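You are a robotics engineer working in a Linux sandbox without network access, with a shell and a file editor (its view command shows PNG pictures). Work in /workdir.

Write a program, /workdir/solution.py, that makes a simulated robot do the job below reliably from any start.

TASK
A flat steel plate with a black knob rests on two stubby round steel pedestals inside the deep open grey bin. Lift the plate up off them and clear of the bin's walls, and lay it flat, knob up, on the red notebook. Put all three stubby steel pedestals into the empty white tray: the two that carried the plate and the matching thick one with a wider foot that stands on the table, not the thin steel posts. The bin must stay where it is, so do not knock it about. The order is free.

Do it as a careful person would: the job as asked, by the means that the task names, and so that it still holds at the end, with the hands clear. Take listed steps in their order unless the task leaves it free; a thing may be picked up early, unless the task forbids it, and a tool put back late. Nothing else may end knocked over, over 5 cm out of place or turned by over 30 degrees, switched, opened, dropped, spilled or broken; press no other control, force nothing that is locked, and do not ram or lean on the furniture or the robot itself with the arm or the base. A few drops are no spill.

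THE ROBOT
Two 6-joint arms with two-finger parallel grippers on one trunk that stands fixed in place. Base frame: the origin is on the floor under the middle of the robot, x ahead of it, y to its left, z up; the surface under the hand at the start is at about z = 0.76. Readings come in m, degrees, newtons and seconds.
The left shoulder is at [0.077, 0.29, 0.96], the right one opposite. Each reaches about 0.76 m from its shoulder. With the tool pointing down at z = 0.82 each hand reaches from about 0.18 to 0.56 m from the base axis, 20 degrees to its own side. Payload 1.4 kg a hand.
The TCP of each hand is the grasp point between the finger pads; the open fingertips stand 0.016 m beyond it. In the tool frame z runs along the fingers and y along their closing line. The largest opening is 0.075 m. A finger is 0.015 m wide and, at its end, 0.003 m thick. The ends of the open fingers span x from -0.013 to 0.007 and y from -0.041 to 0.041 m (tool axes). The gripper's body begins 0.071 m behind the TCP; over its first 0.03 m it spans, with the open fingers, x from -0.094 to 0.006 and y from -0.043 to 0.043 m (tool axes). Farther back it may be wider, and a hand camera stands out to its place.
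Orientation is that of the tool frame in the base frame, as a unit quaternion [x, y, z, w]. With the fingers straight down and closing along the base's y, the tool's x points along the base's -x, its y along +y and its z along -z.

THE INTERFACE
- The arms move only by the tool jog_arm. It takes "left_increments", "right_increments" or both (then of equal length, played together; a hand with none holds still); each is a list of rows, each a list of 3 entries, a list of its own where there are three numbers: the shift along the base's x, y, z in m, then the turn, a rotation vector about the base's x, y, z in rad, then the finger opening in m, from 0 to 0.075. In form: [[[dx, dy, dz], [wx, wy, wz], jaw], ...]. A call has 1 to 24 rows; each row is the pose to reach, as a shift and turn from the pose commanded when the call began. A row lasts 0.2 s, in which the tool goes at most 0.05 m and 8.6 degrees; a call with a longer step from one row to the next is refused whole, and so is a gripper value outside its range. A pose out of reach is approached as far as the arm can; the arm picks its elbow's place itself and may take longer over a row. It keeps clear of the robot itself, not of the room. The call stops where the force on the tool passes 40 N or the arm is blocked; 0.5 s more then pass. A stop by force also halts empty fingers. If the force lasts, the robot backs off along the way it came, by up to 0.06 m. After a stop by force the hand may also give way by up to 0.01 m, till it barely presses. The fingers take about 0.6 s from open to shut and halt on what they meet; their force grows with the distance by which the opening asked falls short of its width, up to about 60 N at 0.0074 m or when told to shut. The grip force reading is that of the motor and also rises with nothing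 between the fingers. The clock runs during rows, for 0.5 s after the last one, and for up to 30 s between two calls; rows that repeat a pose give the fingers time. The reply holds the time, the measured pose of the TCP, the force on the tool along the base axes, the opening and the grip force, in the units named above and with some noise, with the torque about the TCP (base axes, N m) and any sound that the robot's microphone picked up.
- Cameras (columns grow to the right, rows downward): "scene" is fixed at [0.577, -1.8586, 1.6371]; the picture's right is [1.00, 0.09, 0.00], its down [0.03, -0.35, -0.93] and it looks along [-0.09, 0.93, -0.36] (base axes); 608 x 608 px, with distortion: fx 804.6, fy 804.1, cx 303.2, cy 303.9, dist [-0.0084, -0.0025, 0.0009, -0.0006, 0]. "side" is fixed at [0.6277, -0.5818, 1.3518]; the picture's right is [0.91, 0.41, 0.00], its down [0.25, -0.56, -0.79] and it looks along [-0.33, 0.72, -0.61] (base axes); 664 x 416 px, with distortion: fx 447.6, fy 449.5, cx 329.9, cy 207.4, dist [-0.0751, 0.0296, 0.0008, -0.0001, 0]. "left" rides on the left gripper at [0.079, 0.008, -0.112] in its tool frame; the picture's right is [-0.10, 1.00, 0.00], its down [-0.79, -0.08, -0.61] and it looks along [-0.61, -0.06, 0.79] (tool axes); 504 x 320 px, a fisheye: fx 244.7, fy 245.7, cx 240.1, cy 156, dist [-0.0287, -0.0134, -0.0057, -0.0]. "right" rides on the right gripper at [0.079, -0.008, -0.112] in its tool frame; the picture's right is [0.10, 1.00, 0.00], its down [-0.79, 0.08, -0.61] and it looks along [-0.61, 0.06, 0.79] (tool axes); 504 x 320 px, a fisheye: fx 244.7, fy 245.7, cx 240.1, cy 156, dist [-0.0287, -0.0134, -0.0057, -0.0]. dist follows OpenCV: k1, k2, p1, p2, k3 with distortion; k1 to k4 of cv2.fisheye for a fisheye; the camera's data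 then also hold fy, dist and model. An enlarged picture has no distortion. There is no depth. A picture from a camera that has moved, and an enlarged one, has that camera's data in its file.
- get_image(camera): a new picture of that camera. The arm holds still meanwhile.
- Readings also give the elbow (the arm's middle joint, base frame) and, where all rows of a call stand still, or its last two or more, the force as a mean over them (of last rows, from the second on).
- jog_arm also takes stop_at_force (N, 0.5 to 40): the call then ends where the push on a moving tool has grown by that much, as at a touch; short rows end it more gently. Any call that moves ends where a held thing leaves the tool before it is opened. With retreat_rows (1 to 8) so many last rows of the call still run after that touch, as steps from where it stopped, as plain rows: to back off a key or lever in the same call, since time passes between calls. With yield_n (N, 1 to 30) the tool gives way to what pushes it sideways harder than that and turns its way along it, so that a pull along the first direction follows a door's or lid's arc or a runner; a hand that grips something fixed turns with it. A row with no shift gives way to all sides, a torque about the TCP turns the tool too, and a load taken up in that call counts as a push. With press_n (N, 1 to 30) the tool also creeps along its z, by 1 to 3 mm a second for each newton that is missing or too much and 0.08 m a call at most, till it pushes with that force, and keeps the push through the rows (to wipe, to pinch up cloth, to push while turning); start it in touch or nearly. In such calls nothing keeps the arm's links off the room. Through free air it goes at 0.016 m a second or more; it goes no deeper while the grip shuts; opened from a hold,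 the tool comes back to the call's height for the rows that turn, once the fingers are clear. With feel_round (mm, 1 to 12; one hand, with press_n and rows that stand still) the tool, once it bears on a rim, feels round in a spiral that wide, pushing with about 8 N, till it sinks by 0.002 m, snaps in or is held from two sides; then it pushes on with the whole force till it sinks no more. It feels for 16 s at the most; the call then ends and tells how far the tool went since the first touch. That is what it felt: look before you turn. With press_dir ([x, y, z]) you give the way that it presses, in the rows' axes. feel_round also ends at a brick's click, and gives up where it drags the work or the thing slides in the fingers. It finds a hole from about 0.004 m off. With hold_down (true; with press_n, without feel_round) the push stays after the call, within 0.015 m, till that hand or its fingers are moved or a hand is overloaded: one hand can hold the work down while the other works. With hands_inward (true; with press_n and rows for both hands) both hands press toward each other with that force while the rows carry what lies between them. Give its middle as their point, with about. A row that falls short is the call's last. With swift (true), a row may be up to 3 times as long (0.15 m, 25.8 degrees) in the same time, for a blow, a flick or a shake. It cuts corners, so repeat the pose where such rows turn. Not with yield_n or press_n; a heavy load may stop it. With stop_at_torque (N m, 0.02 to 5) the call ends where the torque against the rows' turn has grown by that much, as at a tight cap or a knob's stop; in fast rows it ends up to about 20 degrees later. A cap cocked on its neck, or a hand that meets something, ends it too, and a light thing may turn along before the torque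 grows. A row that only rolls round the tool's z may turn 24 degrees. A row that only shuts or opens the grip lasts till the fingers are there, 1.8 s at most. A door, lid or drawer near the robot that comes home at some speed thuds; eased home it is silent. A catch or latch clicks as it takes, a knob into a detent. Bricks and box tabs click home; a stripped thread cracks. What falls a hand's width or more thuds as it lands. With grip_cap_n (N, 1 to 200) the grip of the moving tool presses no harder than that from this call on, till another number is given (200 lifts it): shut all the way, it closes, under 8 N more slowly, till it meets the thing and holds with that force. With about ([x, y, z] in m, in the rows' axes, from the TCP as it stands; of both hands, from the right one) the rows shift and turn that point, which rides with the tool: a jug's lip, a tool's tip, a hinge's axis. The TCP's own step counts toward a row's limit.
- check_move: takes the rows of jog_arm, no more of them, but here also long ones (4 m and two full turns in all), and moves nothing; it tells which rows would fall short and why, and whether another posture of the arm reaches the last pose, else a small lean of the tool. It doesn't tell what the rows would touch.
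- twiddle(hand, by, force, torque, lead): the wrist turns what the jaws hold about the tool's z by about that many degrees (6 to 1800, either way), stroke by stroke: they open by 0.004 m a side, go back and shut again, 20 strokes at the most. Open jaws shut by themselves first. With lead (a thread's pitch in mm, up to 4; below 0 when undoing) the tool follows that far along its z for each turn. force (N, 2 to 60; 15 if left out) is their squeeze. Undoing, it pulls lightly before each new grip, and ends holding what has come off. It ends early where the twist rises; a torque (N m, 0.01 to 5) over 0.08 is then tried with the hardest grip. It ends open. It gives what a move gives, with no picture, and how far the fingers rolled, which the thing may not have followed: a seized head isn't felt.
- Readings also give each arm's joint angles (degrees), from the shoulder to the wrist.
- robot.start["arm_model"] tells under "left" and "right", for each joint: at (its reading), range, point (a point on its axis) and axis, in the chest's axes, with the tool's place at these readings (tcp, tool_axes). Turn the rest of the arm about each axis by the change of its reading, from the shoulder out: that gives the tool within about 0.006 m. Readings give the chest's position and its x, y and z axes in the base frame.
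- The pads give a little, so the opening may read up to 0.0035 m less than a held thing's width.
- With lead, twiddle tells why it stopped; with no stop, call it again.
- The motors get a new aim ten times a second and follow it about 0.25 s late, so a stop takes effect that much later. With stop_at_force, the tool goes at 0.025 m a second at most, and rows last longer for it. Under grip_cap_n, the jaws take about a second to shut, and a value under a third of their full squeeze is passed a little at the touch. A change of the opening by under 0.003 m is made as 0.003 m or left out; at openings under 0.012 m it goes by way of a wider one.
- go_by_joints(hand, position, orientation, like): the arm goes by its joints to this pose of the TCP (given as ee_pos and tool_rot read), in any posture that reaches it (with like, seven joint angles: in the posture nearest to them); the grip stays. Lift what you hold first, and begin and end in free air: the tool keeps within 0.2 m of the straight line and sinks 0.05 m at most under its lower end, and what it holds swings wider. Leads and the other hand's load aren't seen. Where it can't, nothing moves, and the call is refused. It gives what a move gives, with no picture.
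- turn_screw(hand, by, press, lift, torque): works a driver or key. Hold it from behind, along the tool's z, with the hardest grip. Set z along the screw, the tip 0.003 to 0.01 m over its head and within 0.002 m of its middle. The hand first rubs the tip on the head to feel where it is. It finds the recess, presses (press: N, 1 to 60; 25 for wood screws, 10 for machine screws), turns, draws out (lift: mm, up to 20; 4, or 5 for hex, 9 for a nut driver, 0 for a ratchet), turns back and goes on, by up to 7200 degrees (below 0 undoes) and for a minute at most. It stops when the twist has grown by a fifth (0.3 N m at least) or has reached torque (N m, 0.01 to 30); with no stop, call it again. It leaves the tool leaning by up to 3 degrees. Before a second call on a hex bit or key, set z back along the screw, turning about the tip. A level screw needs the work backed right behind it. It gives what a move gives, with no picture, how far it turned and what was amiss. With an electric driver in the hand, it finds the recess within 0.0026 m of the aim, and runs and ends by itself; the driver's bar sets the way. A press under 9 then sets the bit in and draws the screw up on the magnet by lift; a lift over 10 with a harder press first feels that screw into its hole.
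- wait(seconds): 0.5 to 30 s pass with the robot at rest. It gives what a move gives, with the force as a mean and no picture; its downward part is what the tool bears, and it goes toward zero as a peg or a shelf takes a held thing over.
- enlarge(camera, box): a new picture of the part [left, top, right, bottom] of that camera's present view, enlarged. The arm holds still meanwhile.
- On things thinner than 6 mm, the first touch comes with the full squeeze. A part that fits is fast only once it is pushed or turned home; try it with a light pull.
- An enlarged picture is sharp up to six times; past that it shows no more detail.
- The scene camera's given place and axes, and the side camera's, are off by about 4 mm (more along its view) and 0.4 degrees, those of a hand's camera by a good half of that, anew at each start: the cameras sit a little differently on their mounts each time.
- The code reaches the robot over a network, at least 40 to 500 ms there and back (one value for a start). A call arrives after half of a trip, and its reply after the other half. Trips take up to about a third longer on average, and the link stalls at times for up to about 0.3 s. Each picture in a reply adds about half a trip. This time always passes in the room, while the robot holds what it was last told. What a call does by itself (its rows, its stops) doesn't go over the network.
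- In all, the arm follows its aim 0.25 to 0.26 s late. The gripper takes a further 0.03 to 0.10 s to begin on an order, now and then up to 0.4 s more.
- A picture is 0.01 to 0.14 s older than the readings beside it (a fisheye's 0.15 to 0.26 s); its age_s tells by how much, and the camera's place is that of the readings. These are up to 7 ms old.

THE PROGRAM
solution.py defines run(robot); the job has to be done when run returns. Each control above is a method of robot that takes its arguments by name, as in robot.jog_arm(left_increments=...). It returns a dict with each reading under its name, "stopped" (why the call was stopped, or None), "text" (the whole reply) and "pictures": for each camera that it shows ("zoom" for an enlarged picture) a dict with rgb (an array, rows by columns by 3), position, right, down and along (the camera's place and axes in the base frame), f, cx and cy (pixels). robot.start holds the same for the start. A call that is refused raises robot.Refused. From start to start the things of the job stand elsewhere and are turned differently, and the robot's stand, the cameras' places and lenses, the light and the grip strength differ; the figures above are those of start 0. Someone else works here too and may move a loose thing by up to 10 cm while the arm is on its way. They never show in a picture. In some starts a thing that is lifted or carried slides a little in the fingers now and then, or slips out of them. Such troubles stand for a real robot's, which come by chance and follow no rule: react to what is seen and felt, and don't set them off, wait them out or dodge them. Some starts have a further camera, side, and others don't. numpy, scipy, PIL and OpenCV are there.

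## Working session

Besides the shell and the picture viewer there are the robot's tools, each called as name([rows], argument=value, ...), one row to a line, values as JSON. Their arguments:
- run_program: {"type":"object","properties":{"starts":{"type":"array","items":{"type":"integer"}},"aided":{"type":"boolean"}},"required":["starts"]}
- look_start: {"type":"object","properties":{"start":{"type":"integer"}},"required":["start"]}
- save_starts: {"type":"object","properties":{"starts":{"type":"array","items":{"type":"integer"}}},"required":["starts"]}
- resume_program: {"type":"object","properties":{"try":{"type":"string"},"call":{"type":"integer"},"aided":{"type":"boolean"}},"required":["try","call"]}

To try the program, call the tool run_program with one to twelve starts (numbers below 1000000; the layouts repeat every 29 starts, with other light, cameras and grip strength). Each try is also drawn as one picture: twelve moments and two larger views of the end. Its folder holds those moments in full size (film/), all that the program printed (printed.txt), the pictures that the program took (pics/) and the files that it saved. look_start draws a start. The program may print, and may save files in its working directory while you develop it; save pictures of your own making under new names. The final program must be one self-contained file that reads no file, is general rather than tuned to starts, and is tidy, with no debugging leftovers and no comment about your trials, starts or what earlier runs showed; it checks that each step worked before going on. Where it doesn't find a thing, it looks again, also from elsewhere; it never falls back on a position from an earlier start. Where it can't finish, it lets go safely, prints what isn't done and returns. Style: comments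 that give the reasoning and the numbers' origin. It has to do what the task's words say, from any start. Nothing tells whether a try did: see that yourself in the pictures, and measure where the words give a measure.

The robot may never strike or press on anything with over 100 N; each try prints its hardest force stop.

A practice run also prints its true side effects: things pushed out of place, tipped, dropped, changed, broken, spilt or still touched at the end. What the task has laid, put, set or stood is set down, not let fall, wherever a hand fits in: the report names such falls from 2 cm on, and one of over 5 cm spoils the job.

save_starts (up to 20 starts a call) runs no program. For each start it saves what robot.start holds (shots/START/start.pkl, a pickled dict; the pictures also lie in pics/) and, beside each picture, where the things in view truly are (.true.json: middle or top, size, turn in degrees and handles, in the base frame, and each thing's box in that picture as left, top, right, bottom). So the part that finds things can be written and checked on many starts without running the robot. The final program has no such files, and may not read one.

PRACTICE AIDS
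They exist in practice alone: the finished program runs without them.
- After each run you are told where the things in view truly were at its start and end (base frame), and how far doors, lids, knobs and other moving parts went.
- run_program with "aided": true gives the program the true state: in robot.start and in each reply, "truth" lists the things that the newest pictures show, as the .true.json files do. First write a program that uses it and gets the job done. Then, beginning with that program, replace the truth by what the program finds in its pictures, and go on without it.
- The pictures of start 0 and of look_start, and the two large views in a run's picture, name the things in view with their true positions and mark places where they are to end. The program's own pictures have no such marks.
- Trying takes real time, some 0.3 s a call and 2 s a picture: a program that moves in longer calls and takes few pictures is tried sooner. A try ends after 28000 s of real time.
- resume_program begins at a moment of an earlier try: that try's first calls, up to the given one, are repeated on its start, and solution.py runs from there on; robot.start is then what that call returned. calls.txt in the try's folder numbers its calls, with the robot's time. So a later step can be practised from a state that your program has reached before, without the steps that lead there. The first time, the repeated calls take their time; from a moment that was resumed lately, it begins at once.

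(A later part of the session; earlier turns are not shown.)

```bash
cd /workdir && cat src/a_head.py src/b_view.py src/c_arm.py
```

```text
"""Move a knobbed plate from a bin onto a notebook, and three pedestals into a tray."""
import copy
from typing import NamedTuple

import cv2
import numpy as np
from scipy.optimize import least_squares
from scipy.spatial.transform import Rotation as Rot

# --------------------------------------------------------------------------- sizes
# Metres and radians throughout.  The sizes of the things are measured in calibrated pictures.
TABLE = 0.76                        # height of the bench top
PITCH = 0.025                       # spacing of its tapped holes (metric optical bench)
BIN_HALF = (0.073, 0.1155)          # to the middle of the 5 mm rim; the low wall is at -y
BIN_FLOOR, BIN_LOW_WALL, BIN_RIM = TABLE + 0.004, TABLE + 0.071, TABLE + 0.125
TRAY_HALF = (0.074, 0.054)          # to the middle of the 2 mm rim
TRAY_FLOOR, TRAY_RIM = TABLE + 0.004, TABLE + 0.018
BOOK_HALF, BOOK_TOP = (0.0733, 0.1045), TABLE + 0.013       # its red part, without the spiral
PLATE_HALF, PLATE_THICK = (0.058, 0.0825), 0.002
KNOB_R, KNOB_TOP = 0.0115, 0.028    # top: above the plate's underside
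POST_R, FOOT_R, FOOT_H, POST_H = 0.0125, 0.016, 0.005, 0.038    # a pedestal

# The point between the pads, 12 mm from the finger ends and in the middle of their width
# (tool axes), at which a thing is held.  All planned poses are poses of this point.
GRIP = np.array([-0.003, 0.0, 0.004])
JAW_WIDE = 0.075
JAW_OPEN = 0.041                    # 8 mm of play a side; wider fingers would fill the bin
JAW_NARROW = 0.002                  # shut, without squeezing: a single tip to push with
FREE_AIR = TABLE + 0.21             # from here up a hand is clear of everything
UP = np.array([0.0, 0.0, 1.0])
BASE = np.zeros(6)                  # the robot's own frame


class Trouble(Exception):
    """A step didn't work out; the main loop looks again and decides anew."""


def turn(axis, angle):
    """Rotation matrices about one axis, for any array of angles."""
    cross = np.cross(np.eye(3), axis)
    angle = np.asarray(angle, float)[..., None, None]
    return np.eye(3) + np.sin(angle) * cross + (1 - np.cos(angle)) * (cross @ cross)


def rotvec(matrix):
    return Rot.from_matrix(matrix).as_rotvec()


def from_rotvec(vector):
    return Rot.from_rotvec(vector).as_matrix()


def apply(matrix, vector):
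    return np.einsum("...ij,...j->...i", matrix, vector)


def wrap(value, period):
    return (value + period / 2) % period - period / 2


def grid(*axes):
    """All combinations of the axes' values, one a row."""
    return np.stack(np.meshgrid(*axes, indexing="ij"), -1).reshape(-1, len(axes))


def spread(half, step):
    """Values from -half to half, zero among them, about a step apart."""
    count = int(round(half / step))
    return np.arange(-count, count + 1) * half / max(count, 1)


def circle(radius, count):
    angles = np.linspace(0, 2 * np.pi, count, endpoint=False)
    return radius * np.c_[np.cos(angles), np.sin(angles)]


def frame_axes(frame):
    """Orientation of frames (x, y, z, yaw, lean about x, lean about y) of things."""
    frame = np.asarray(frame)
    lean = np.concatenate([frame[..., 4:], 0 * frame[..., :1]], -1)
    return from_rotvec(lean) @ turn(UP, frame[..., 3])


def to_world(frame, points):
    return np.asarray(points) @ frame_axes(frame).swapaxes(-1, -2) + frame[..., None, :3]


def to_frame(frame, points):
    return (np.asarray(points)[..., :3] - frame[:3]) @ frame_axes(frame)


def tool_axes(pose):
    """Orientation of poses (x, y, z, heading, tilt, roll) of a hand.

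    With all angles 0 the fingers point down and close along y.  A tilt swings them up
    towards the heading, which lengthens the arm's reach and keeps the closing line level,
    as upright cylinders need it.  A roll leans the hand sideways, away from a wall.
    """
    pose = np.asarray(pose)
    return (turn(UP, pose[..., 3]) @ turn([1, 0, 0], pose[..., 5]) @ turn([0, -1, 0], pose[..., 4])
            @ np.diag([-1.0, 1, -1]))


def in_hand(pose, points):
    """Where points, given in tool axes from the grip point, are in each of some poses."""
    return points @ tool_axes(pose).swapaxes(-1, -2) + pose[..., None, :3]


def raised(pose, height):
    return pose + np.array([0, 0, height, 0, 0, 0])


# ------------------------------------------------------------------------- pictures
def edge_slopes(image):
    """The image's gradient, scaled so that faint and strong edges both have a length near 1."""
    slopes = np.dstack(np.gradient(cv2.GaussianBlur(image, (0, 0), 0.7))[::-1])
    strongest = cv2.blur(cv2.dilate(np.linalg.norm(slopes, axis=2), np.ones((3, 3))), (3, 3))
    return slopes / (strongest + 0.03)[..., None]              # 0.03 is just above the grain


class View:
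    """A picture with its lens and its place in the world."""

    def __init__(self, picture):
        self.rgb = picture["rgb"]
        self.place = np.array(picture["position"], float)
        self.axes = from_rotvec(rotvec(np.array([picture[k] for k in ("right", "down", "along")]).T))
        self.focal = np.array([picture["f"], picture.get("fy", picture["f"])])
        self.centre = np.array([picture["cx"], picture["cy"]])
        self.fisheye = picture.get("model") == "fisheye"
        self.dist = np.array(picture.get("dist", np.zeros(5)), float)
        # Logarithms make contrasts independent of the light; the offset calms the grain
        # in dark parts.
        self.grey = np.log(self.rgb.astype(np.float32).mean(2) + 12)
        self.clear = np.ones(self.grey.shape, np.float32)      # 0 where the own hand is
        self.holes = np.zeros((0, 2))                          # the bench's, from below the camera
        red, green, blue = np.moveaxis(np.log(self.rgb.astype(np.float32) + 12), -1, 0)
        # The notebook's red is 2 to 4 times its green and blue; under 1.4 is a warm light.
        redness = np.clip(red - np.maximum(green, blue), 0.35, 0.8)
        self.edges = {"grey": edge_slopes(self.grey), "red": edge_slopes(redness)}

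    def project(self, points):
        """Pixels of world points; far outside the picture for those that the lens can't see."""
        x, y, z = np.moveaxis((points - self.place) @ self.axes, -1, 0)
        k = self.dist
        if self.fisheye:
            r = np.hypot(x, y) + 1e-9
            t = np.arctan2(r, z)
            scale = t * np.polyval([k[3], k[2], k[1], k[0], 1], t * t) / r
            u, v, seen = x * scale, y * scale, t < 1.1         # the lens's circle ends there
        else:
            a, b = x / np.maximum(z, 1e-3), y / np.maximum(z, 1e-3)
            r2 = a * a + b * b
            scale = np.polyval([k[4], k[1], k[0], 1], r2)
            u = a * scale + 2 * k[2] * a * b + k[3] * (r2 + 2 * a * a)
            v = b * scale + 2 * k[3] * a * b + k[2] * (r2 + 2 * b * b)
            seen = (z > 0) & (r2 < 1.5)
        pixels = np.stack([u, v], -1) * self.focal + self.centre
        pixels[~seen] = -999
        return pixels.astype(np.float32)

    @staticmethod
    def sample(image, pixels):
        """Values of an image at a table of pixels; 0 outside."""
        return cv2.remap(image, pixels, None, cv2.INTER_LINEAR)

    def take_mask(self, wide):
        """An enlarged view has the hand wherever the wide one from the same place has it."""
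        pixels = np.moveaxis(np.indices(self.grey.shape)[::-1], 0, -1)
        rays = np.dstack([(pixels - self.centre) / self.focal, np.ones(self.grey.shape)])
        self.clear = wide.sample(wide.clear, wide.project(wide.place + rays @ self.axes.T))

    def find_holes(self):
        """World places of small dark spots on the bench plane, as the view is posed now."""
        res = 0.0012
        steps = spread(0.36, res)
        middle = self.place[:2] + 0.15 * self.axes[:2, 2]
        plane = grid(middle[0] + steps, middle[1] + steps, [TABLE]).reshape(len(steps), -1, 3)
        pixels = self.project(plane)
        top = cv2.GaussianBlur(self.sample(self.grey, pixels), (0, 0), 1.2)
        # Skip far and grazing parts, where one hole spacing covers under 4.5 pixels.
        a, b = np.gradient(pixels, axis=(0, 1))
        detail = (np.abs(a[..., 0] * b[..., 1] - a[..., 1] * b[..., 0])
                  / (np.sqrt((a * a + b * b).sum(-1)) + 1e-9))
        usable = (detail * PITCH / res > 4.5) & (self.sample(self.clear, pixels) > 0.99)
        usable = cv2.erode(usable.astype(np.uint8), np.ones((13, 13)), borderValue=0) > 0
        # A hole (6 mm) is darker than everything on a ring of 7.5 mm radius round it.
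        ring = cv2.circle(np.zeros((13, 13), np.uint8), (6, 6), 6, 1)
        depth = cv2.erode(top, ring) - top
        i, j = np.nonzero(usable & (depth > 0.035) & (top == cv2.erode(top, np.ones((11, 11)))))

        def vertex(before, after):
            return 0.5 * (before - after) / np.maximum(before - 2 * top[i, j] + after, 1e-4)

        shift = np.c_[vertex(top[i - 1, j], top[i + 1, j]), vertex(top[i, j - 1], top[i, j + 1])]
        return plane[i, j] + np.c_[res * shift, np.zeros(len(i))]

    def lock(self, doubt):
        """Correct the view's pose so that the holes fall on whole multiples of the pitch.

        `doubt` is how far the orientation may be off.  Of the solutions whole cells apart,
        the nearest is taken.  Tells whether it worked.
        """
        rays = self.find_holes() - self.place
        if len(rays) < 20:
            return False
        k = 2 * np.pi / PITCH
        # Coarse search: the right tilt, yaw and height bring all spots into one phase.  The
        # steps keep spots 0.2 m from the middle within a sixth of the pitch.
        yaws = spread(doubt, 0.022)
        heights = (self.place[2] - TABLE) * np.exp(spread(0.7 * doubt, 0.02))
        similarity = (np.exp(1j * yaws)[:, None] * heights * k).astype(np.complex64)
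        best = (0, None)
        for tilt in grid(spread(doubt, 0.028), spread(doubt, 0.028), [0.0]):
            d = rays @ from_rotvec(tilt).T
            z = similarity[..., None] * ((d[:, 0] + 1j * d[:, 1]) / -d[:, 2]).astype(np.complex64)
            score = sum(np.hypot(np.cos(a).sum(-1), np.sin(a).sum(-1)) for a in (z.real, z.imag))
            i, j = np.unravel_index(score.argmax(), score.shape)
            if score[i, j] > best[0]:
                best = (score[i, j], np.r_[rotvec(turn(UP, yaws[i]) @ from_rotvec(tilt)),
                                           self.place[:2], TABLE + heights[j]])
        x = best[1]                                            # added turn, and new place

        def spots(x):
            d = rays @ from_rotvec(x[:3]).T
            return x[3:5] + d[:, :2] * (TABLE - x[5]) / d[:, 2:]

        x[3:5] -= np.angle(np.exp(1j * k * spots(x)).sum(0)) / k
        for gate in (0.005, 0.003, 0.0025):
            holes = PITCH * np.round(spots(x) / PITCH)
            fits = np.linalg.norm(spots(x) - holes, axis=1) < gate
            # The weak prior only decides what a narrow patch of holes leaves open.
            x = least_squares(lambda x: np.r_[(spots(x) - holes)[fits].ravel() / 0.001,
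                                              np.r_[x[:3], 3 * (x[5] - self.place[2])] * 3 / doubt],
                              x, loss="soft_l1", x_scale=0.01).x
        if fits.sum() < max(20, 0.3 * len(rays)):              # chance would fit 3 %
            return False
        self.holes = holes[fits] - x[3:5]
        # The fit trades tilt for place, and may so have wandered into the next cell.
        x[3:5] = self.place[:2] + wrap(x[3:5] - self.place[:2], PITCH)
        self.axes, self.place = from_rotvec(x[:3]) @ self.axes, x[3:]
        return True


# ----------------------------------------------------------------------------- arms
class Chain:
    """Kinematics of one arm as its motors see it, from the robot's own description."""

    def __init__(self, start, side):
        model = start["arm_model"][side]
        real = np.linalg.norm(model["axis"], axis=1) > 0.5     # one listed joint is a dummy
        chest, origin = np.array(start["chest axes"]).T, np.array(start["chest position"])
        self.rest = np.radians(model["at"])[real]
        self.limits = np.radians(model["range"])[real]
        self.points = np.array(model["point"])[real] @ chest.T + origin
        self.axes = np.array(model["axis"])[real] @ chest.T
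        self.axes /= np.linalg.norm(self.axes, axis=1, keepdims=True)
        self.tool = from_rotvec(rotvec(chest @ np.array(model["tool_axes"]).T))
        self.grip = chest @ model["tcp"] + origin + self.tool @ GRIP

    def forward(self, q):
        """Grip point, tool axes and the joints' points, for any array of joint angles."""
        rotation, shift, joints = np.eye(3), np.zeros(np.shape(q)[:-1] + (3,)), []
        for k, (point, axis) in enumerate(zip(self.points, self.axes)):
            joints.append(apply(rotation, point) + shift)
            rotation = rotation @ turn(axis, q[..., k] - self.rest[k])
            shift = joints[-1] - apply(rotation, point)
        return apply(rotation, self.grip) + shift, rotation @ self.tool, np.stack(joints, -2)

    def inverse(self, grip, axes):
        """Joint angles (elbow up) and the stretch left in the arm, below 0 if out of reach.

        A vertical joint turns a plane with three parallel joints; the last two axes meet in
        that plane, at the wrist.  Points of the plane are complex numbers, outward + i up.
        """
        base, shoulder, elbow, knuckle, fifth, sixth = self.points
        swing, roll, across = self.axes[4], self.axes[5], self.axes[1]
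        outward = np.cross(across, UP)
        wrist = sixth + roll * ((fifth - sixth) @ roll)

        def planar(point):
            return (point - base) @ outward + 1j * point[..., 2]

        def angle(a, b, axis):
            return np.arctan2(np.cross(a, b) @ axis, (a * b).sum(-1) - (a @ axis) * (b @ axis))

        goal = grip + apply(axes, self.tool.T @ (wrist - self.grip))
        azimuth = angle(outward, goal - base, UP)
        back = turn(UP, -azimuth)
        rest = back @ axes @ self.tool.T                       # what joints 2 to 6 must turn
        pointing, upright = apply(rest, roll), np.cross(swing, across)
        upright *= np.sign(upright @ roll)
        q5 = (np.arcsin(np.clip(pointing @ across, -1, 1)) - np.arcsin(roll @ across)) \
            * np.sign(np.cross(swing, upright) @ across)
        pitch = angle(upright, pointing, across)
        q6 = angle(swing, apply(turn(swing, -q5) @ turn(across, -pitch) @ rest, swing), roll)
        upper, fore = planar(elbow) - planar(shoulder), planar(knuckle) - planar(elbow)
        span = (planar(apply(back, goal - base) + base) - planar(shoulder)
                - (planar(wrist) - planar(knuckle)) * np.exp(-1j * pitch))
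        cosine = (abs(span) ** 2 + abs(upper) ** 2 - abs(fore) ** 2) / (2 * abs(span * upper))
        upper_now = abs(upper) * np.exp(1j * (np.angle(span) + np.arccos(np.clip(cosine, -1, 1))))
        q2, q23 = np.angle(upper / upper_now), np.angle(fore / (span - upper_now))
        change = np.stack([azimuth * self.axes[0, 2], q2, q23 - q2, pitch - q23, q5, q6], -1)
        return self.rest + change, abs(upper) + abs(fore) - abs(span)


def hand_shape(jaw):
    """Balls (x, y, z, radius) that outline the hand, in tool axes from the grip point.

    Taken from pictures of the hand: a finger is a triangle that widens to x = -0.094 and
    thickens to 24 mm; behind it come the rail, the round motor and the camera's stalk.
    """
    balls = []
    for z in np.linspace(0.016, -0.064, 11):
        front = np.interp(-z, [-0.016, 0.008, 0.028, 0.04, 0.048], [-0.01, -0.026, -0.045, -0.064, -0.094])
        thick = np.interp(-z, [-0.016, 0.012, 0.05], [0.003, 0.007, 0.024])
        for x in np.linspace(front, 0.007, 2 + int((0.007 - front) / 0.014)):
            balls += [(x, side * (jaw / 2 + y), z, 0) for side in (-1, 1) for y in (0, thick)]
    balls += [(x, y, -0.08, 0.011) for x, y in grid(np.linspace(-0.085, -0.003, 7), spread(0.033, 0.014))
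              if abs(y) > 0.03 or abs(x + 0.044) > 0.04]
    balls += [(-0.044, 0, z, 0.031) for z in np.linspace(-0.1, -0.2, 6)]
    balls += [(x, 0, -0.122, 0.01) for x in np.linspace(-0.01, 0.07, 9)]
    balls += [(0.086, y, -0.121, 0.016) for y in (-0.01, 0.01)]
    return np.array(balls) - np.r_[GRIP, 0]


class Arm:
    """One arm with its camera, calibrated against the bench's holes as it works.

    The true hand is up to 8 degrees and 2 cm from where it is read.  Offsets of the six
    joints, a small motion of the base and a small turn of the camera explain that to about
    a millimetre; these 15 numbers are fitted anew after every picture.
    """

    # Expected sizes of the 15 errors: joints (largest in the wrist), base turn, base shift
    # (which also takes up where the grid of holes begins), camera turn.
    ERROR_SIZES = np.r_[[0.015] * 3, 0.05, 0.04, 0.06, [0.015] * 3, 0.025, 0.025, 0.012, [0.004] * 3]
    PIVOT = np.array([0.4, 0.0, TABLE])

    def __init__(self, robot, side):
        self.robot, self.side = robot, side
        self.chain = Chain(robot.start, side)
        # It waits beside its shoulder, clear of the other arm's work, and watches from there.
        outward = 1 if side == "left" else -1
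        self.parking = np.array([0.26, 0.45 * outward, FREE_AIR + 0.03, -0.7 * outward, 0.5, 0])
        self.errors = np.zeros(15)
        self.sightings = []                 # (joint angles, true place and axes of the camera)
        self.cells_known = False
        self.reply = robot.start
        self.command = self.joints()        # the joint angles last asked for
        self.bias = 0                       # what is added to them against friction and sag
        self.jaw = JAW_WIDE
        grip, axes, _ = self.chain.forward(self.command)
        self.view = View(robot.start["pictures"][side])
        self.given_mount = (self.view.place - grip) @ axes     # the camera in tool axes
        self.mount_axes = axes.T @ self.view.axes
        self.mount = self.given_mount

    # ---- readings and calibration
    def width(self):
        return self.reply[self.side + "_gripper_width"]

    def holds(self):
        return self.jaw == 0 and self.width() > 0.01

    def joints(self):
        axes = Rot.from_quat(self.reply[self.side + "_tool_rot"]).as_matrix()
        return self.chain.inverse(self.reply[self.side + "_ee_pos"] + axes @ GRIP, axes)[0]

    def true_tool(self, q, errors=None):
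        errors = self.errors if errors is None else errors
        grip, axes, _ = self.chain.forward(q + errors[:6])
        base = from_rotvec(errors[6:9])
        return apply(base, grip - self.PIVOT) + self.PIVOT + errors[9:12], base @ axes

    def pose(self):
        """Where the hand truly is."""
        grip, axes = self.true_tool(self.joints())
        heading = np.arctan2(-axes[0, 1], axes[1, 1])
        return np.r_[grip, heading, np.arctan2(-axes[2, 0], -axes[2, 2]), np.arcsin(axes[2, 1])]

    def solve(self, poses):
        """Joint readings for true poses, and what is left of the reach and the joints' ranges."""
        back = from_rotvec(-self.errors[6:9])
        grip = apply(back, poses[..., :3] - self.errors[9:12] - self.PIVOT) + self.PIVOT
        q, stretch = self.chain.inverse(grip, back @ tool_axes(poses))
        q = q - self.errors[:6]
        play = np.minimum(q - self.chain.limits[:, 0], self.chain.limits[:, 1] - q).min(-1)
        # The readings must be within reach as well as the truth; 0.2 m is the hand's length.
        stretch = np.minimum(stretch, self.chain.inverse(*self.chain.forward(q)[:2])[1])
        return q, np.minimum(stretch, 0.2 * play)

    def misfit(self, errors):
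        """How far the tool is from where each picture puts it: shift and turn."""
        q, places, axes = (np.array(column) for column in zip(*self.sightings))
        seen = axes @ self.mount_axes.T
        grip, tool = self.true_tool(q, errors)
        return np.c_[grip - (places - seen @ self.mount),
                     rotvec(tool @ from_rotvec(errors[12:]) @ seen.swapaxes(1, 2))]

    def calibrate(self):
        # A picture gives the pose to about 1 mm and 0.003 rad.  The hand moves on from its
        # newest one, so that counts most.
        weights = np.outer([1] * (len(self.sightings) - 1) + [3],
                           [self.cells_known / 0.001] * 2 + [1 / 0.001] + [1 / 0.003] * 3)
        self.errors = least_squares(lambda errors: np.r_[(weights * self.misfit(errors)).ravel(), errors / self.ERROR_SIZES],
                                    self.errors, x_scale=self.ERROR_SIZES).x

    def count_cells(self):
        """Put the first pictures in the right cells of the grid, which holes alone can't tell.

        Their heights and orientations calibrate the arm well enough for that.
        """
        self.calibrate()
        gaps = self.misfit(self.errors)[:, :2] / PITCH
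        common = np.angle(np.exp(2j * np.pi * gaps).sum(0)) / (2 * np.pi)
        print("   cells", (gaps - common).round(2).tolist())  # DEV
        for (_, place, _), cells in zip(self.sightings, np.round(gaps - common)):
            place[:2] += PITCH * cells                         # in place, so that the views follow
        self.cells_known = True
        self.calibrate()

    def renumber(self, offset):
        """Move this arm's world, with its views, by whole cells."""
        self.errors[9:11] += offset
        for _, place, _ in self.sightings:
            place[:2] += offset

    def fit_mount(self, views):
        """Find the camera's true place on the hand from the outlines of the wide open fingers.

        It is up to 7 mm from the given one, which would shift every grasp by as much.
        """
        outline, outward = [], []
        for side in (-1, 1):
            for z in np.linspace(0.012, -0.046, 16):           # the outer edge of the back
                thick = np.interp(-z, [-0.012, 0.012, 0.046], [0.0023, 0.0062, 0.0204])
                outline.append((0.007, side * (JAW_WIDE / 2 + thick), z))
                outward.append((0, side, 0.3))
            for z, x, y in np.linspace((0.012, -0.011, 0.0006), (-0.026, -0.043, 0.002), 12):
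                outline.append((x, side * (JAW_WIDE / 2 + y), z))      # the inner sloping edge
                outward.append((0, -side, 0))
        outline, outward = np.array(outline) - GRIP, 0.0007 * np.array(outward)
        mount = self.given_mount
        for step in (0.001, 0.00025):
            mounts = mount + grid(*[spread(9 * step, step)] * 3)
            score = 0
            for view in filter(lambda view: view.fisheye, views):
                grey = cv2.GaussianBlur(view.grey, (0, 0), 1)
                outer, inner = (view.sample(grey, view.project(
                    (edge - mounts[:, None]) @ self.mount_axes @ view.axes.T + view.place))
                    for edge in (outline + outward, outline - outward))
                score = score + np.tanh((outer - inner) / 0.6).mean(1)     # fingers are dark
            mount = mounts[score.argmax()]
        self.mount = mount

    def look(self, target=None):
        """Take a picture, find its true pose and improve the calibration with it.

        Gives that view and, of a target, also an enlarged one.
        """
        picture = self.robot.get_image(camera=self.side)["pictures"][self.side]
        view = View(picture)
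        read_axes = view.axes
        tool = view.axes @ self.mount_axes.T
        q = self.chain.inverse(view.place - tool @ self.given_mount, tool)[0]
        grip, axes = self.true_tool(q)
        view.place, view.axes = self.camera(grip, axes)
        self.mask_hand(view, grip, axes)
        doubt = (0.18, 0.07, 0.04, 0.01)[min(len(self.sightings), 3)]
        if view.lock(doubt):
            self.sightings.append((q, view.place, view.axes))
            print(f"   [{self.side} lock {len(view.holes)}]", (-1e3 * self.misfit(self.errors)[-1]).round(1))  # DEV
            self.calibrate()
        self.view = view
        if target is None:
            return [view]
        # 200 pixels span the tray or the bin's floor, and come back over twice as sharp.
        middle = np.clip(view.project(target[None])[0], 100, np.subtract(view.grey.shape[::-1], 101))
        part = [int(middle[k] + side) for side in (-100, 100) for k in (0, 1)]
        close = View(self.robot.enlarge(camera=self.side, box=part)["pictures"]["zoom"])
        close.place, close.axes = view.place, view.axes @ read_axes.T @ close.axes
        close.take_mask(view)
        return [view, close]

    def camera(self, grip, axes):
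        """Place and axes of the camera for a true pose of the tool."""
        axes = axes @ from_rotvec(self.errors[12:])
        return grip + axes @ self.mount, axes @ self.mount_axes

    def view_from(self, pose):
        """The last view as if taken in another pose, to tell what would show from there."""
        view = copy.copy(self.view)
        view.place, view.axes = self.camera(pose[:3], tool_axes(pose))
        return view

    def mask_hand(self, view, grip, axes):
        """Mark the parts of the picture that the fingers and their rail hide."""
        balls = hand_shape(self.width())
        fingers = balls[balls[:, 3] == 0, :3]
        rail = grid([-0.094, 0.006], spread(0.045, 0.015), [-0.06, -0.09]) - GRIP
        for part in (fingers[fingers[:, 1] > 0], fingers[fingers[:, 1] < 0], rail):
            pixels = view.project(grip + part @ axes.T)
            cv2.fillConvexPoly(view.clear, cv2.convexHull(pixels[pixels[:, 0] > -999].astype(np.int32)), 0)
        view.clear = cv2.erode(view.clear, np.ones((9, 9)), borderValue=0)

    # ---- motion
    def play(self, angles, step=0.02, rest=1):
        """Command a list of joint angles, in rows of at most `step` metres and 0.1 rad."""
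        rows = [self.command]
        for q in np.clip(angles, *(self.chain.limits + (0.02, -0.02)).T):      # a degree to spare
            grips, axes, _ = self.chain.forward(np.array([rows[-1], q]))
            length = max(np.linalg.norm(grips[1] - grips[0]) / step,
                         np.linalg.norm(rotvec(axes[1] @ axes[0].T)) / 0.1)
            rows += list(np.linspace(rows[-1], q, int(length + 0.95) + 1)[1:]) or [q]
        rows = rows[1:] + [rows[-1]] * rest                    # the arm trails by over a row
        for first in range(0, len(rows), 24):
            batch = np.array([self.command] + rows[first:first + 24])
            grips, axes, _ = self.chain.forward(batch)
            tcp = grips - axes @ GRIP
            increments = [[(p - tcp[0]).tolist(), rotvec(a @ axes[0].T).tolist(), self.jaw]
                          for p, a in zip(tcp[1:], axes[1:])]
            self.reply = self.robot.jog_arm(**{self.side + "_increments": increments})
            # Either ends the call early, and the next one counts from where the arm is then.
            if self.reply["stopped"] or "out of reach" in self.reply["text"]:
                self.command, self.bias = self.joints(), 0
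                raise Trouble(f"the {self.side} arm {self.reply['stopped'] or 'fell short of a pose'}")
            self.command = batch[-1]

    def follow(self, poses, step=0.02, rest=1):
        """Go through true poses on straight lines, and make sure of having got there."""
        self.play(self.solve(densify(np.array(poses), step)[1:])[0] + self.bias, step, rest)
        # Friction and a load leave it up to 15 mm off; twice that, and it has met something.
        if np.linalg.norm(self.pose()[:3] - poses[-1][:3]) > 0.03:
            raise Trouble(f"the {self.side} arm is held back")

    def make_up(self, pose):
        """Friction and sag leave the hand short of a pose: add what is missing from now on."""
        goal = self.solve(pose)[0]
        self.bias = self.command + 0.8 * (goal - self.joints()) - goal
        return goal

    def settle(self, pose, tolerance=0.001):
        for _ in range(4):
            if np.linalg.norm(self.pose()[:3] - pose[:3]) < tolerance:
                break
            self.play([self.make_up(pose) + self.bias], rest=0)

    def creep(self, poses):
        """Follow a narrow way, making up for the errors after every second pose."""
        for first in range(0, len(poses) - 1, 2):
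            self.follow(poses[first:first + 3], 0.011, rest=0)
            print("      creep", (1e3 * (self.pose() - poses[first:first + 3][-1])).round(1), self.width())  # DEV
            self.make_up(poses[first:first + 3][-1])

    def fly(self, *poses):
        """A quick move through free air."""
        self.bias = 0
        self.follow([self.pose(), *poses], 0.03, rest=2)

    def set_jaw(self, opening):
        self.jaw = opening
        self.play([self.command], rest=2)


def densify(poses, step, turn_step=0.1):
    """Poses along a polyline, no more than a step apart in place and in angle."""
    change = np.diff(poses, axis=0)
    lengths = np.maximum(np.linalg.norm(change[:, :3], axis=1) / step,
                         np.linalg.norm(change[:, 3:], axis=1) / turn_step)
    along = np.r_[0, np.cumsum(lengths + 1e-9)]
    marks = np.linspace(0, along[-1], int(along[-1]) + 2)
    return np.stack([np.interp(marks, along, column) for column in poses.T], -1)
```

```bash
cd /workdir && cat src/d_find.py src/d_things.py
```

```text
# ------------------------------------------------------------------- finding things
# A shape is a table of points on a thing's edges, in its own frame.  Columns: place; direction;
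# whether the point belongs to a round outline, which is the same from whichever side it is
# seen; and whether it shows only from above (1), only from below (-1) or always (0).
def line(start, end, step, round_=False):
    length = np.linalg.norm(np.subtract(end, start))
    points = np.linspace(start, end, 2 + int(length / step))
    return np.c_[points, np.tile(np.r_[np.subtract(end, start) / length, round_, 0], (len(points), 1))]


def box(half, z, step=0.005):
    """The four sides of a level rectangle, the one at -y first."""
    corners = [(x * half[0], y * half[1], z) for x, y in ((-1, -1), (1, -1), (1, 1), (-1, 1), (-1, -1))]
    return [line(a, b, step) for a, b in zip(corners, corners[1:])]


def ring(radius, z, count, face=1):
    """The edge of a cylinder's top (1) or bottom (-1), whose far half the cylinder may hide."""
    (x, y), one = circle(1, count).T, np.ones(count)
    return np.c_[radius * x, radius * y, z * one, -y, x, 0 * one, one, face * (x < 0.01)]


def flanks(radius, low, high):
    return [line((0, y, low), (0, y, high), 0.003, True) for y in (-radius, radius)]


def behind_walls(bin_, eye, points):
    """Whether a wall of the bin stands between the eye and each point."""
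    eye = to_frame(bin_, eye)
    rays = to_frame(bin_, points) - eye + 1e-9
    hidden = False
    for k, side, top in ((0, -1, BIN_RIM), (0, 1, BIN_RIM), (1, 1, BIN_RIM), (1, -1, BIN_LOW_WALL)):
        share = (side * BIN_HALF[k] - eye[k]) / rays[..., k]
        hidden = hidden | ((0 < share) & (share < 1) & (eye[2] + share * rays[..., 2] < top - bin_[2])
                           & (abs(eye[1 - k] + share * rays[..., 1 - k]) < BIN_HALF[1 - k]))
    return hidden


class Finder:
    """Finds shapes in views that have their true poses, minding what the bin hides."""

    def __init__(self, views, bin_=None, channel="grey"):
        self.views, self.bin, self.channel = views, bin_, channel

    def sight(self, view, points):
        """Pixels of points, and how much the view counts there: by its detail, if they show."""
        pixels = view.project(points)
        detail = 1e-6 * view.focal.prod() / ((points - view.place) ** 2).sum(-1)   # pixels a mm2
        weight = view.sample(view.clear, pixels) * np.minimum(detail, 1)
        if self.bin is not None:
            weight[behind_walls(self.bin, view.place, points)] = 0
        return pixels, weight

    def edge_map(self, xs, ys, z):
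        """How clearly the views agree on an edge at each place of a level plane.

        Only edges that truly lie at that height fall on the same place in all views.  The
        channels are cosine and sine of twice the edge's angle: disordered edges cancel out,
        and it doesn't matter which side is dark, since steel mirrors its surroundings.
        """
        plane = grid(xs, ys, [z]).reshape(len(xs), len(ys), 3)
        total, weights = 0, 0
        for view in self.views:
            pixels, weight = self.sight(view, plane)
            slopes = view.sample(view.edges[self.channel], pixels)
            a, b = np.gradient(pixels, axis=(0, 1))
            along = 1j * (a * slopes).sum(-1) - (b * slopes).sum(-1)
            total = total + weight * np.linalg.norm(slopes, axis=-1) * (along / (abs(along) + 1e-9)) ** 2
            weights = weights + weight
        return (np.dstack([total.real, total.imag]) / (weights + 0.15)[..., None]).astype(np.float32)

    def scan(self, shape, area, heights, yaws, count=1):
        """The best few frames, 2 cm apart, of a shape's level edges on a 2 mm raster."""
        res, shape = 0.002, shape[shape[:, 5] == 0]
        size = int(np.hypot(*shape[:, :2].T).max() / res) + 2
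        xs, ys = (np.arange(low - res * size, high + res * size, res) for low, high in area)
        frames = grid(xs[size:-size], ys[size:-size], [0], [0], [0], [0])
        best = np.full(len(frames), -np.inf)
        for height in heights:
            layers = [(self.edge_map(xs, ys, height + z), shape[shape[:, 2] == z])
                      for z in np.unique(shape[:, 2])]
            for yaw in yaws:
                scores = 0
                for edges, layer in layers:
                    cells = np.round(layer[:, :3] @ turn(UP, yaw)[:2].T / res).astype(int) + size
                    angles = 2 * (np.arctan2(layer[:, 4], layer[:, 3]) + yaw)
                    stencil = np.zeros((2 * size + 1, 2 * size + 1, 2), np.float32)
                    np.add.at(stencil, tuple(cells.T), np.c_[np.cos(angles), np.sin(angles)])
                    scores = scores + cv2.matchTemplate(edges, stencil, cv2.TM_CCORR).ravel()
                frames[scores > best, 2:4] = height, yaw
                best = np.maximum(best, scores)
        found = []
        for _ in range(count):
            found.append(frames[best.argmax()])
            best[np.linalg.norm(frames[:, :2] - found[-1][:2], axis=1) < 0.02] = -np.inf
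        return np.array(found)

    def sweep(self, shape, middle, turns, count):
        """The best few frames of a leaning shape near a place, its foot a pedestal high at most."""
        res, layers, shape = 0.003, 16, shape[shape[:, 5] == 0]
        xs, ys = (centre + spread(0.15, res) for centre in middle[:2])
        zs = TABLE + np.arange(0, 0.22, res)
        # How well an edge at each of 12 angles fits at each point in space.
        fits = np.stack([self.edge_map(xs, ys, z) for z in zs], 2) @ circle(1, 12).T
        fits = np.ascontiguousarray(np.moveaxis(fits, -1, 0), np.float32)
        frames, best = np.c_[np.zeros((len(turns), 3)), turns], []
        for frame in frames:
            points, along = to_world(frame, shape[:, :3]), to_world(frame, shape[:, 3:6])
            cells = np.round((points - points.min(0)) / res).astype(int)
            angles = np.round(np.arctan2(along[:, 1], along[:, 0]) * 12 / np.pi).astype(int) % 12
            a, b = len(xs) - cells[:, :2].max(0)
            scores = sum(fits[n, i:i + a, j:j + b, k:k + layers] for n, (i, j, k) in zip(angles, cells))
            i, j, k = np.unravel_index(scores.argmax(), scores.shape)
            frame[:3] = (xs[i], ys[j], zs[k]) - points.min(0)
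            best.append(scores.max())
        return frames[np.argsort(best)[-count:]]

    def score(self, shape, frames):
        """How well the pictures' edges follow a shape in each frame: 0 by chance, 1 at best."""
        axes = frame_axes(frames)
        total, weights = 0, 0
        for view in self.views:
            eye = apply(axes.swapaxes(1, 2), view.place - frames[:, :3])
            facing = axes @ turn(UP, np.arctan2(eye[:, 1], eye[:, 0]))
            points, along = (np.where(shape[:, 6:7] > 0, part @ facing.swapaxes(1, 2), part @ axes.swapaxes(1, 2))
                             for part in (shape[:, :3], shape[:, 3:6]))
            points += frames[:, None, :3]
            pixels, weight = self.sight(view, points)
            weight *= eye[:, 2:] * shape[:, 7] >= 0
            u, v = np.moveaxis(view.project(points + 0.001 * along) - pixels, -1, 0)
            a, b = np.moveaxis(view.sample(view.edges[self.channel], pixels), -1, 0)
            fit = ((a * v - b * u) ** 2 - (a * u + b * v) ** 2) / (np.hypot(a, b) * (u * u + v * v) + 1e-9)
            total, weights = total + (weight * fit).mean(1), weights + weight.mean(1)
        return total / (weights + 0.15)

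    def fit(self, shape, frames, freedom):
        """The best (score, frame) near some frames: vary the best ones by less and less."""
        dice = np.random.default_rng(0)
        for scale in np.geomspace(1, 0.12, 3 + np.count_nonzero(freedom)):
            best = frames[np.argsort(-self.score(shape, frames))[:12]]
            frames = np.r_[best, np.resize(best, (150, 6)) + scale * dice.normal(0, freedom, (150, 6))]
        scores = self.score(shape, frames)
        return scores.max(), frames[scores.argmax()]


def grid_offset(views, others):
    """The whole cells by which two arms' views disagree; holes alone can't tell them."""
    xs, ys = np.arange(0.25, 0.75, PITCH / 10), np.arange(-0.3, 0.5, PITCH / 10)
    scores = 0
    for channel in ("grey", "red"):                            # the tray and the notebook
        ours, theirs = (Finder(group, None, channel).edge_map(xs, ys, TRAY_RIM - 0.003)
                        for group in (views, others))
        scores = scores + cv2.matchTemplate(ours, theirs[30:-30, 30:-30], cv2.TM_CCORR)[::10, ::10]
    print("offset scores", np.sort(scores.ravel())[::-1][:4].round())  # DEV
    return PITCH * (np.array(np.unravel_index(scores.argmax(), scores.shape)) - 3)


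# --------------------------------------------------------------------------- things
def bin_shape():
    """The rim's three high sides, the ledge inside the back one, and the low wall's top."""
    x, y = BIN_HALF
    rim, low = BIN_RIM - TABLE - 0.002, BIN_LOW_WALL - TABLE - 0.001
    return np.concatenate([*box((x + 0.001, y + 0.0015), rim)[1:], box((x, y - 0.0055), rim)[2],
                           box((x, y - 0.004), low)[0]])


BIN_SHAPE = bin_shape()
TRAY_SHAPE = np.concatenate(box(TRAY_HALF, TRAY_RIM - TABLE - 0.003, 0.004))
BOOK_SHAPE = np.concatenate(box(BOOK_HALF, BOOK_TOP - TABLE - 0.003))


class Thing:
    """Something to be carried.  Its frame stands on the middle of its underside.

    Each kind gives its edges (SHAPE), the outline of its underside (BASE), the readings of
    the jaw in a sound grip (WIDTHS; the pads give by 3.5 mm), and two angles at which a plan
    becomes poor: SKEW, of the closing line from square to its axis, and DROOP, of the thing
    from level as it is set down.
    """

    def __init__(self, frame):
        self.frame = np.array(frame, float)

    def axis(self):
        return frame_axes(self.frame)[:, 2]

    def up(self):
        """The direction in the thing that is to point up when it is set down."""
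        return self.axis()

    def lean(self):
        return np.arccos(np.clip(self.up()[2], -1, 1))

    def grip(self):
        """What leans does so towards a wall, so it is taken a few millimetres from there."""
        return self.frame[:3] + (self.GRIP_HEIGHT - 0.008) * self.axis() + 0.008 * UP

    def hull(self):
        """The points that could catch on something, from the grip point, once it is level."""
        return (self.BASE - to_frame(self.frame, self.grip())) @ turn(UP, self.frame[3]).T


class Plate(Thing):
    NAME, WIDTHS = "plate", (2 * KNOB_R - 0.006, 2 * KNOB_R + 0.004)
    GRIP_HEIGHT = KNOB_TOP - 0.006      # on the knob's head, the finger ends 1 cm off the plate
    SKEW, DROOP, SWAY = 0.4, 0.02, 0.006
    BASE = grid(spread(PLATE_HALF[0], 0.01), spread(PLATE_HALF[1], 0.01), [0])
    KNOB = np.concatenate([ring(KNOB_R, KNOB_TOP, 24), *flanks(KNOB_R, 0.006, KNOB_TOP - 0.002)])
    SHAPE = np.concatenate([*box(PLATE_HALF, PLATE_THICK, 0.007), KNOB])

    def blocks(self):
        return [block(self.frame, (0, 0), PLATE_HALF, self.frame[2] + PLATE_THICK - 0.005),
                block(self.frame, (0, 0), (0, 0), self.frame[2] + KNOB_TOP, KNOB_R)]


class Pedestal(Thing):
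    NAME, WIDTHS = "pedestal", (2 * POST_R - 0.006, 2 * FOOT_R + 0.003)
    GRIP_HEIGHT = POST_H - 0.010        # well above its centre of mass, so it hangs upright
    SKEW, DROOP, SWAY = 0.8, 0.3, 0.016     # it rights itself from a lean of up to 0.7
    BASE = ring(FOOT_R, 0, 24)[:, :3]
    # The top with the screw in its middle, the shaft, and the foot; the edges are chamfered.
    SHAPE = np.concatenate([ring(POST_R - 0.0005, POST_H, 28), ring(FOOT_R - 0.0003, 0.0005, 32, -1),
                            *flanks(POST_R - 0.0005, FOOT_H + 0.003, POST_H - 0.002)])

    def crest(self):
        """The highest point above its centre of mass."""
        return self.frame[:3] + POST_H * UP

    def blocks(self):
        return [block(self.frame, (0, 0), (0, 0), self.frame[2] + POST_H, (POST_R + FOOT_R) / 2)]


class FallenPedestal(Pedestal):
    """It rests on the rims of its foot and its top, and is carried as it lies."""

    SKEW = 0.38                         # from 0.6 on it no longer fits between the fingers
    LEAN = np.pi / 2 + (FOOT_R - POST_R) / (POST_H - FOOT_H)
    # Roughly, from above: the polished shaft is streaked lengthwise, with edges across its ends.
    PLAN = np.concatenate([line((-0.013, y, 0), (0.013, y, 0), 0.002) for y in spread(0.014, 0.002)]
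                          + [line((end * x, -0.014, 0), (end * x, 0.014, 0), 0.002)
                             for end in (-1, 1) for x in np.arange(0.015, 0.026, 0.002)])

    @classmethod
    def guesses(cls, match):
        """Frames round a match of the plan, which doesn't tell at which end the foot is."""
        along, across, yaw, end = grid(spread(0.009, 0.003) - POST_H / 2, spread(0.004, 0.002),
                                       spread(0.15, 0.15), [0, np.pi]).T
        way = np.exp(1j * (match[3] + yaw + end))
        foot, lean = complex(*match[:2]) + (along + 1j * across) * way, 1j * cls.LEAN * way
        return np.c_[foot.real, foot.imag, match[2] + 0 * yaw, 0 * yaw, lean.real, lean.imag]

    def up(self):
        return UP

    def grip(self):
        # Clear of the foot, and 5 mm above the axis to keep the finger ends off the floor.
        return self.frame[:3] + 0.023 * self.axis() + 0.005 * UP

    def crest(self):
        return self.frame[:3] + 0.018 * self.axis() + POST_R * UP

    def hull(self):
        return to_world(self.frame, np.r_[self.BASE, ring(POST_R, POST_H, 24)[:, :3]]) - self.grip()

    def blocks(self):
        x, y, _ = self.axis()
        plan = np.r_[self.frame[:3], np.arctan2(y, x)]
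        return [block(plan, (POST_H / 2, 0), (POST_H / 2 - 0.01, 0.004), self.frame[2] + FOOT_R, 0.01)]


def inside(frame, half, points):
    return (abs(to_frame(frame, points)[..., :2]) < half).all(-1)


class Scene:
    """Where everything is, as last seen.

    The least scores lie between what the things and what their best look-alikes reach.
    """

    AREA = ((0.26, 0.7), (-0.5, 0.45))                         # the bench within the arms' reach
    HALF_TURN = np.radians(np.arange(0, 180, 3))

    def __init__(self):
        self.bin = self.tray = self.book = self.plate = None
        self.pedestals = []
        self.bare = set()                   # the cells of the bench whose holes have been seen

    def things(self):
        return [thing for thing in (self.plate, *self.pedestals) if thing]

    def in_bin(self, point):
        return inside(self.bin, BIN_HALF, point)

    def in_tray(self, thing):
        """Within the rim, and no higher than the floor of the tray would bear it."""
        grip = thing.grip()
        return inside(self.tray, np.subtract(TRAY_HALF, 0.01), grip) and grip[2] < TRAY_FLOOR + POST_H

    def walls(self):
        """The bin, with the ledge inside its back and the lips beside its low wall; the tray."""
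        x, y = BIN_HALF
        return [*wall_blocks(self.bin, BIN_HALF, 0.0025, BIN_RIM, BIN_LOW_WALL),
                block(self.bin, (0, y - 0.004), (x, 0.005), BIN_RIM, bottom=BIN_RIM - 0.016),
                *(block(self.bin, (side * (x - 0.005), -y), (0.007, 0.0025), BIN_RIM) for side in (-1, 1)),
                *wall_blocks(self.tray, TRAY_HALF, 0.002, TRAY_RIM, TRAY_RIM)]

    def far_edge(self):
        """Beyond this x the bench holds other people's gear.

        A hand or the plate sticks out 0.1 m from the grip point, and no more is needed.
        """
        return max(self.bin[0], self.tray[0], self.book[0]) + 0.12

    def find(self, finder, name, shape, yaws, least, known):
        """The frame of something that stands flat on the bench."""
        freedom = [0.0015, 0.0015, 0, 0.02, 0, 0]
        score, frame = (0, None) if known is None else finder.fit(shape, known[None], freedom)
        if score < 1.5 * least:
            score, frame = finder.fit(shape, finder.scan(shape, self.AREA, [TABLE], yaws, 3), freedom)
        print("  ", name, round(float(score), 2), frame.round(4)[:4])  # DEV
        if score < least:
            raise Trouble(f"the {name} isn't in sight")
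        return frame

    def update(self, views):
        for view in views:
            self.bare |= set(map(tuple, np.round((view.holes + view.place[:2]) / PITCH).astype(int)))
        self.bin = self.find(Finder(views), "bin", BIN_SHAPE, np.r_[self.HALF_TURN, self.HALF_TURN - np.pi], 0.25, self.bin)
        self.book = self.find(Finder(views, self.bin, "red"), "notebook", BOOK_SHAPE, self.HALF_TURN, 0.2, self.book)
        finder = Finder(views, self.bin)
        self.plate = self.find_plate(finder)
        if self.tray is None or not inside(self.plate.frame, PLATE_HALF, self.tray):
            self.tray = self.find(finder, "tray", TRAY_SHAPE, self.HALF_TURN, 0.28, self.tray)
        self.pedestals = self.find_pedestals(finder)

    def find_plate(self, finder):
        """Level on something, the likeliest first, or else leaning near where it last was."""
        last = self.plate.frame if self.plate else self.bin
        near = np.add.outer(last[:2], (-0.06, 0.06))
        best, best_frame = 0.3, None
        for area, height in ((near, BIN_FLOOR + POST_H), (self.AREA, BOOK_TOP + 0.002),
                             (self.AREA, TABLE), (near, BIN_RIM), (near, None)):
            if height:
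                guesses = finder.scan(Plate.SHAPE, area, [height], self.HALF_TURN, 3)
            else:
                turns = grid(self.HALF_TURN[::2], spread(0.96, 0.12), spread(0.96, 0.12))
                guesses = finder.sweep(Plate.SHAPE, last, turns[np.hypot(*turns[:, 1:].T) < 0.97], 100)
            # The bin, the tray and the notebook have straight edges too, but no knob.
            guesses = guesses[np.argsort(-finder.score(Plate.KNOB, guesses))[:20]]
            freedom = np.r_[[0.002] * 3, 0.03, [0 if height else 0.03] * 2]
            score, frame = finder.fit(Plate.SHAPE, guesses, freedom)
            knob = finder.score(Plate.KNOB, frame[None])[0]
            print("   plate", round(float(score), 2), round(float(knob), 2), frame.round(4))  # DEV
            # A free lean fits a level plate a little better by chance, hence its handicap.
            score = min(score * (1 if height else 0.9), knob + 0.05)
            if score > best:
                best, best_frame = score, frame
            if best > 0.4:                                     # beyond doubt
                break
        if best_frame is None:
            raise Trouble("the plate isn't in sight")
        return Plate(best_frame)

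    def find_pedestals(self, finder):
        """The three best matches; fallen ones are sought only if the standing ones leave doubt."""
        area = ((self.AREA[0][0], self.far_edge() - 0.02), self.AREA[1])

        def best_three(fits):
            found = []
            for score, thing in sorted(fits, key=lambda fit: -fit[0]):
                # The knob has much the same size, and the corners of bin and tray are round.
                mistaken = (inside(self.plate.frame, PLATE_HALF, thing.grip())
                            or crowding(self.walls(), to_world(thing.frame, [0.01 * UP, 0.028 * UP]), 0.004) > 2
                            or any(np.linalg.norm(thing.grip() - other.grip()) < 0.026 for _, other in found))
                if not mistaken: print("  ", type(thing).__name__, round(float(score), 2), thing.frame.round(4))  # DEV
                if score > 0.27 and not mistaken:
                    found.append((score, thing))
            return found[:3]

        fits = []
        for match in finder.scan(Pedestal.SHAPE, area, [TABLE + 0.002], [0], 10):
            score, frame = finder.fit(Pedestal.SHAPE, match[None], [0.0015] * 3 + [0] * 3)
            fits.append((score, Pedestal(frame)))
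        if sum(score > 0.35 for score, _ in best_three(fits)) < (1 if self.in_bin(self.plate.frame) else 3):
            for match in finder.scan(FallenPedestal.PLAN, area, [TABLE + FOOT_R + 0.002], self.HALF_TURN[::4], 15):
                score, frame = finder.fit(Pedestal.SHAPE, FallenPedestal.guesses(match), [0.001] * 3 + [0, 0.04, 0.04])
                fits.append((score, FallenPedestal(frame)))
        return [thing for _, thing in best_three(fits)]
```

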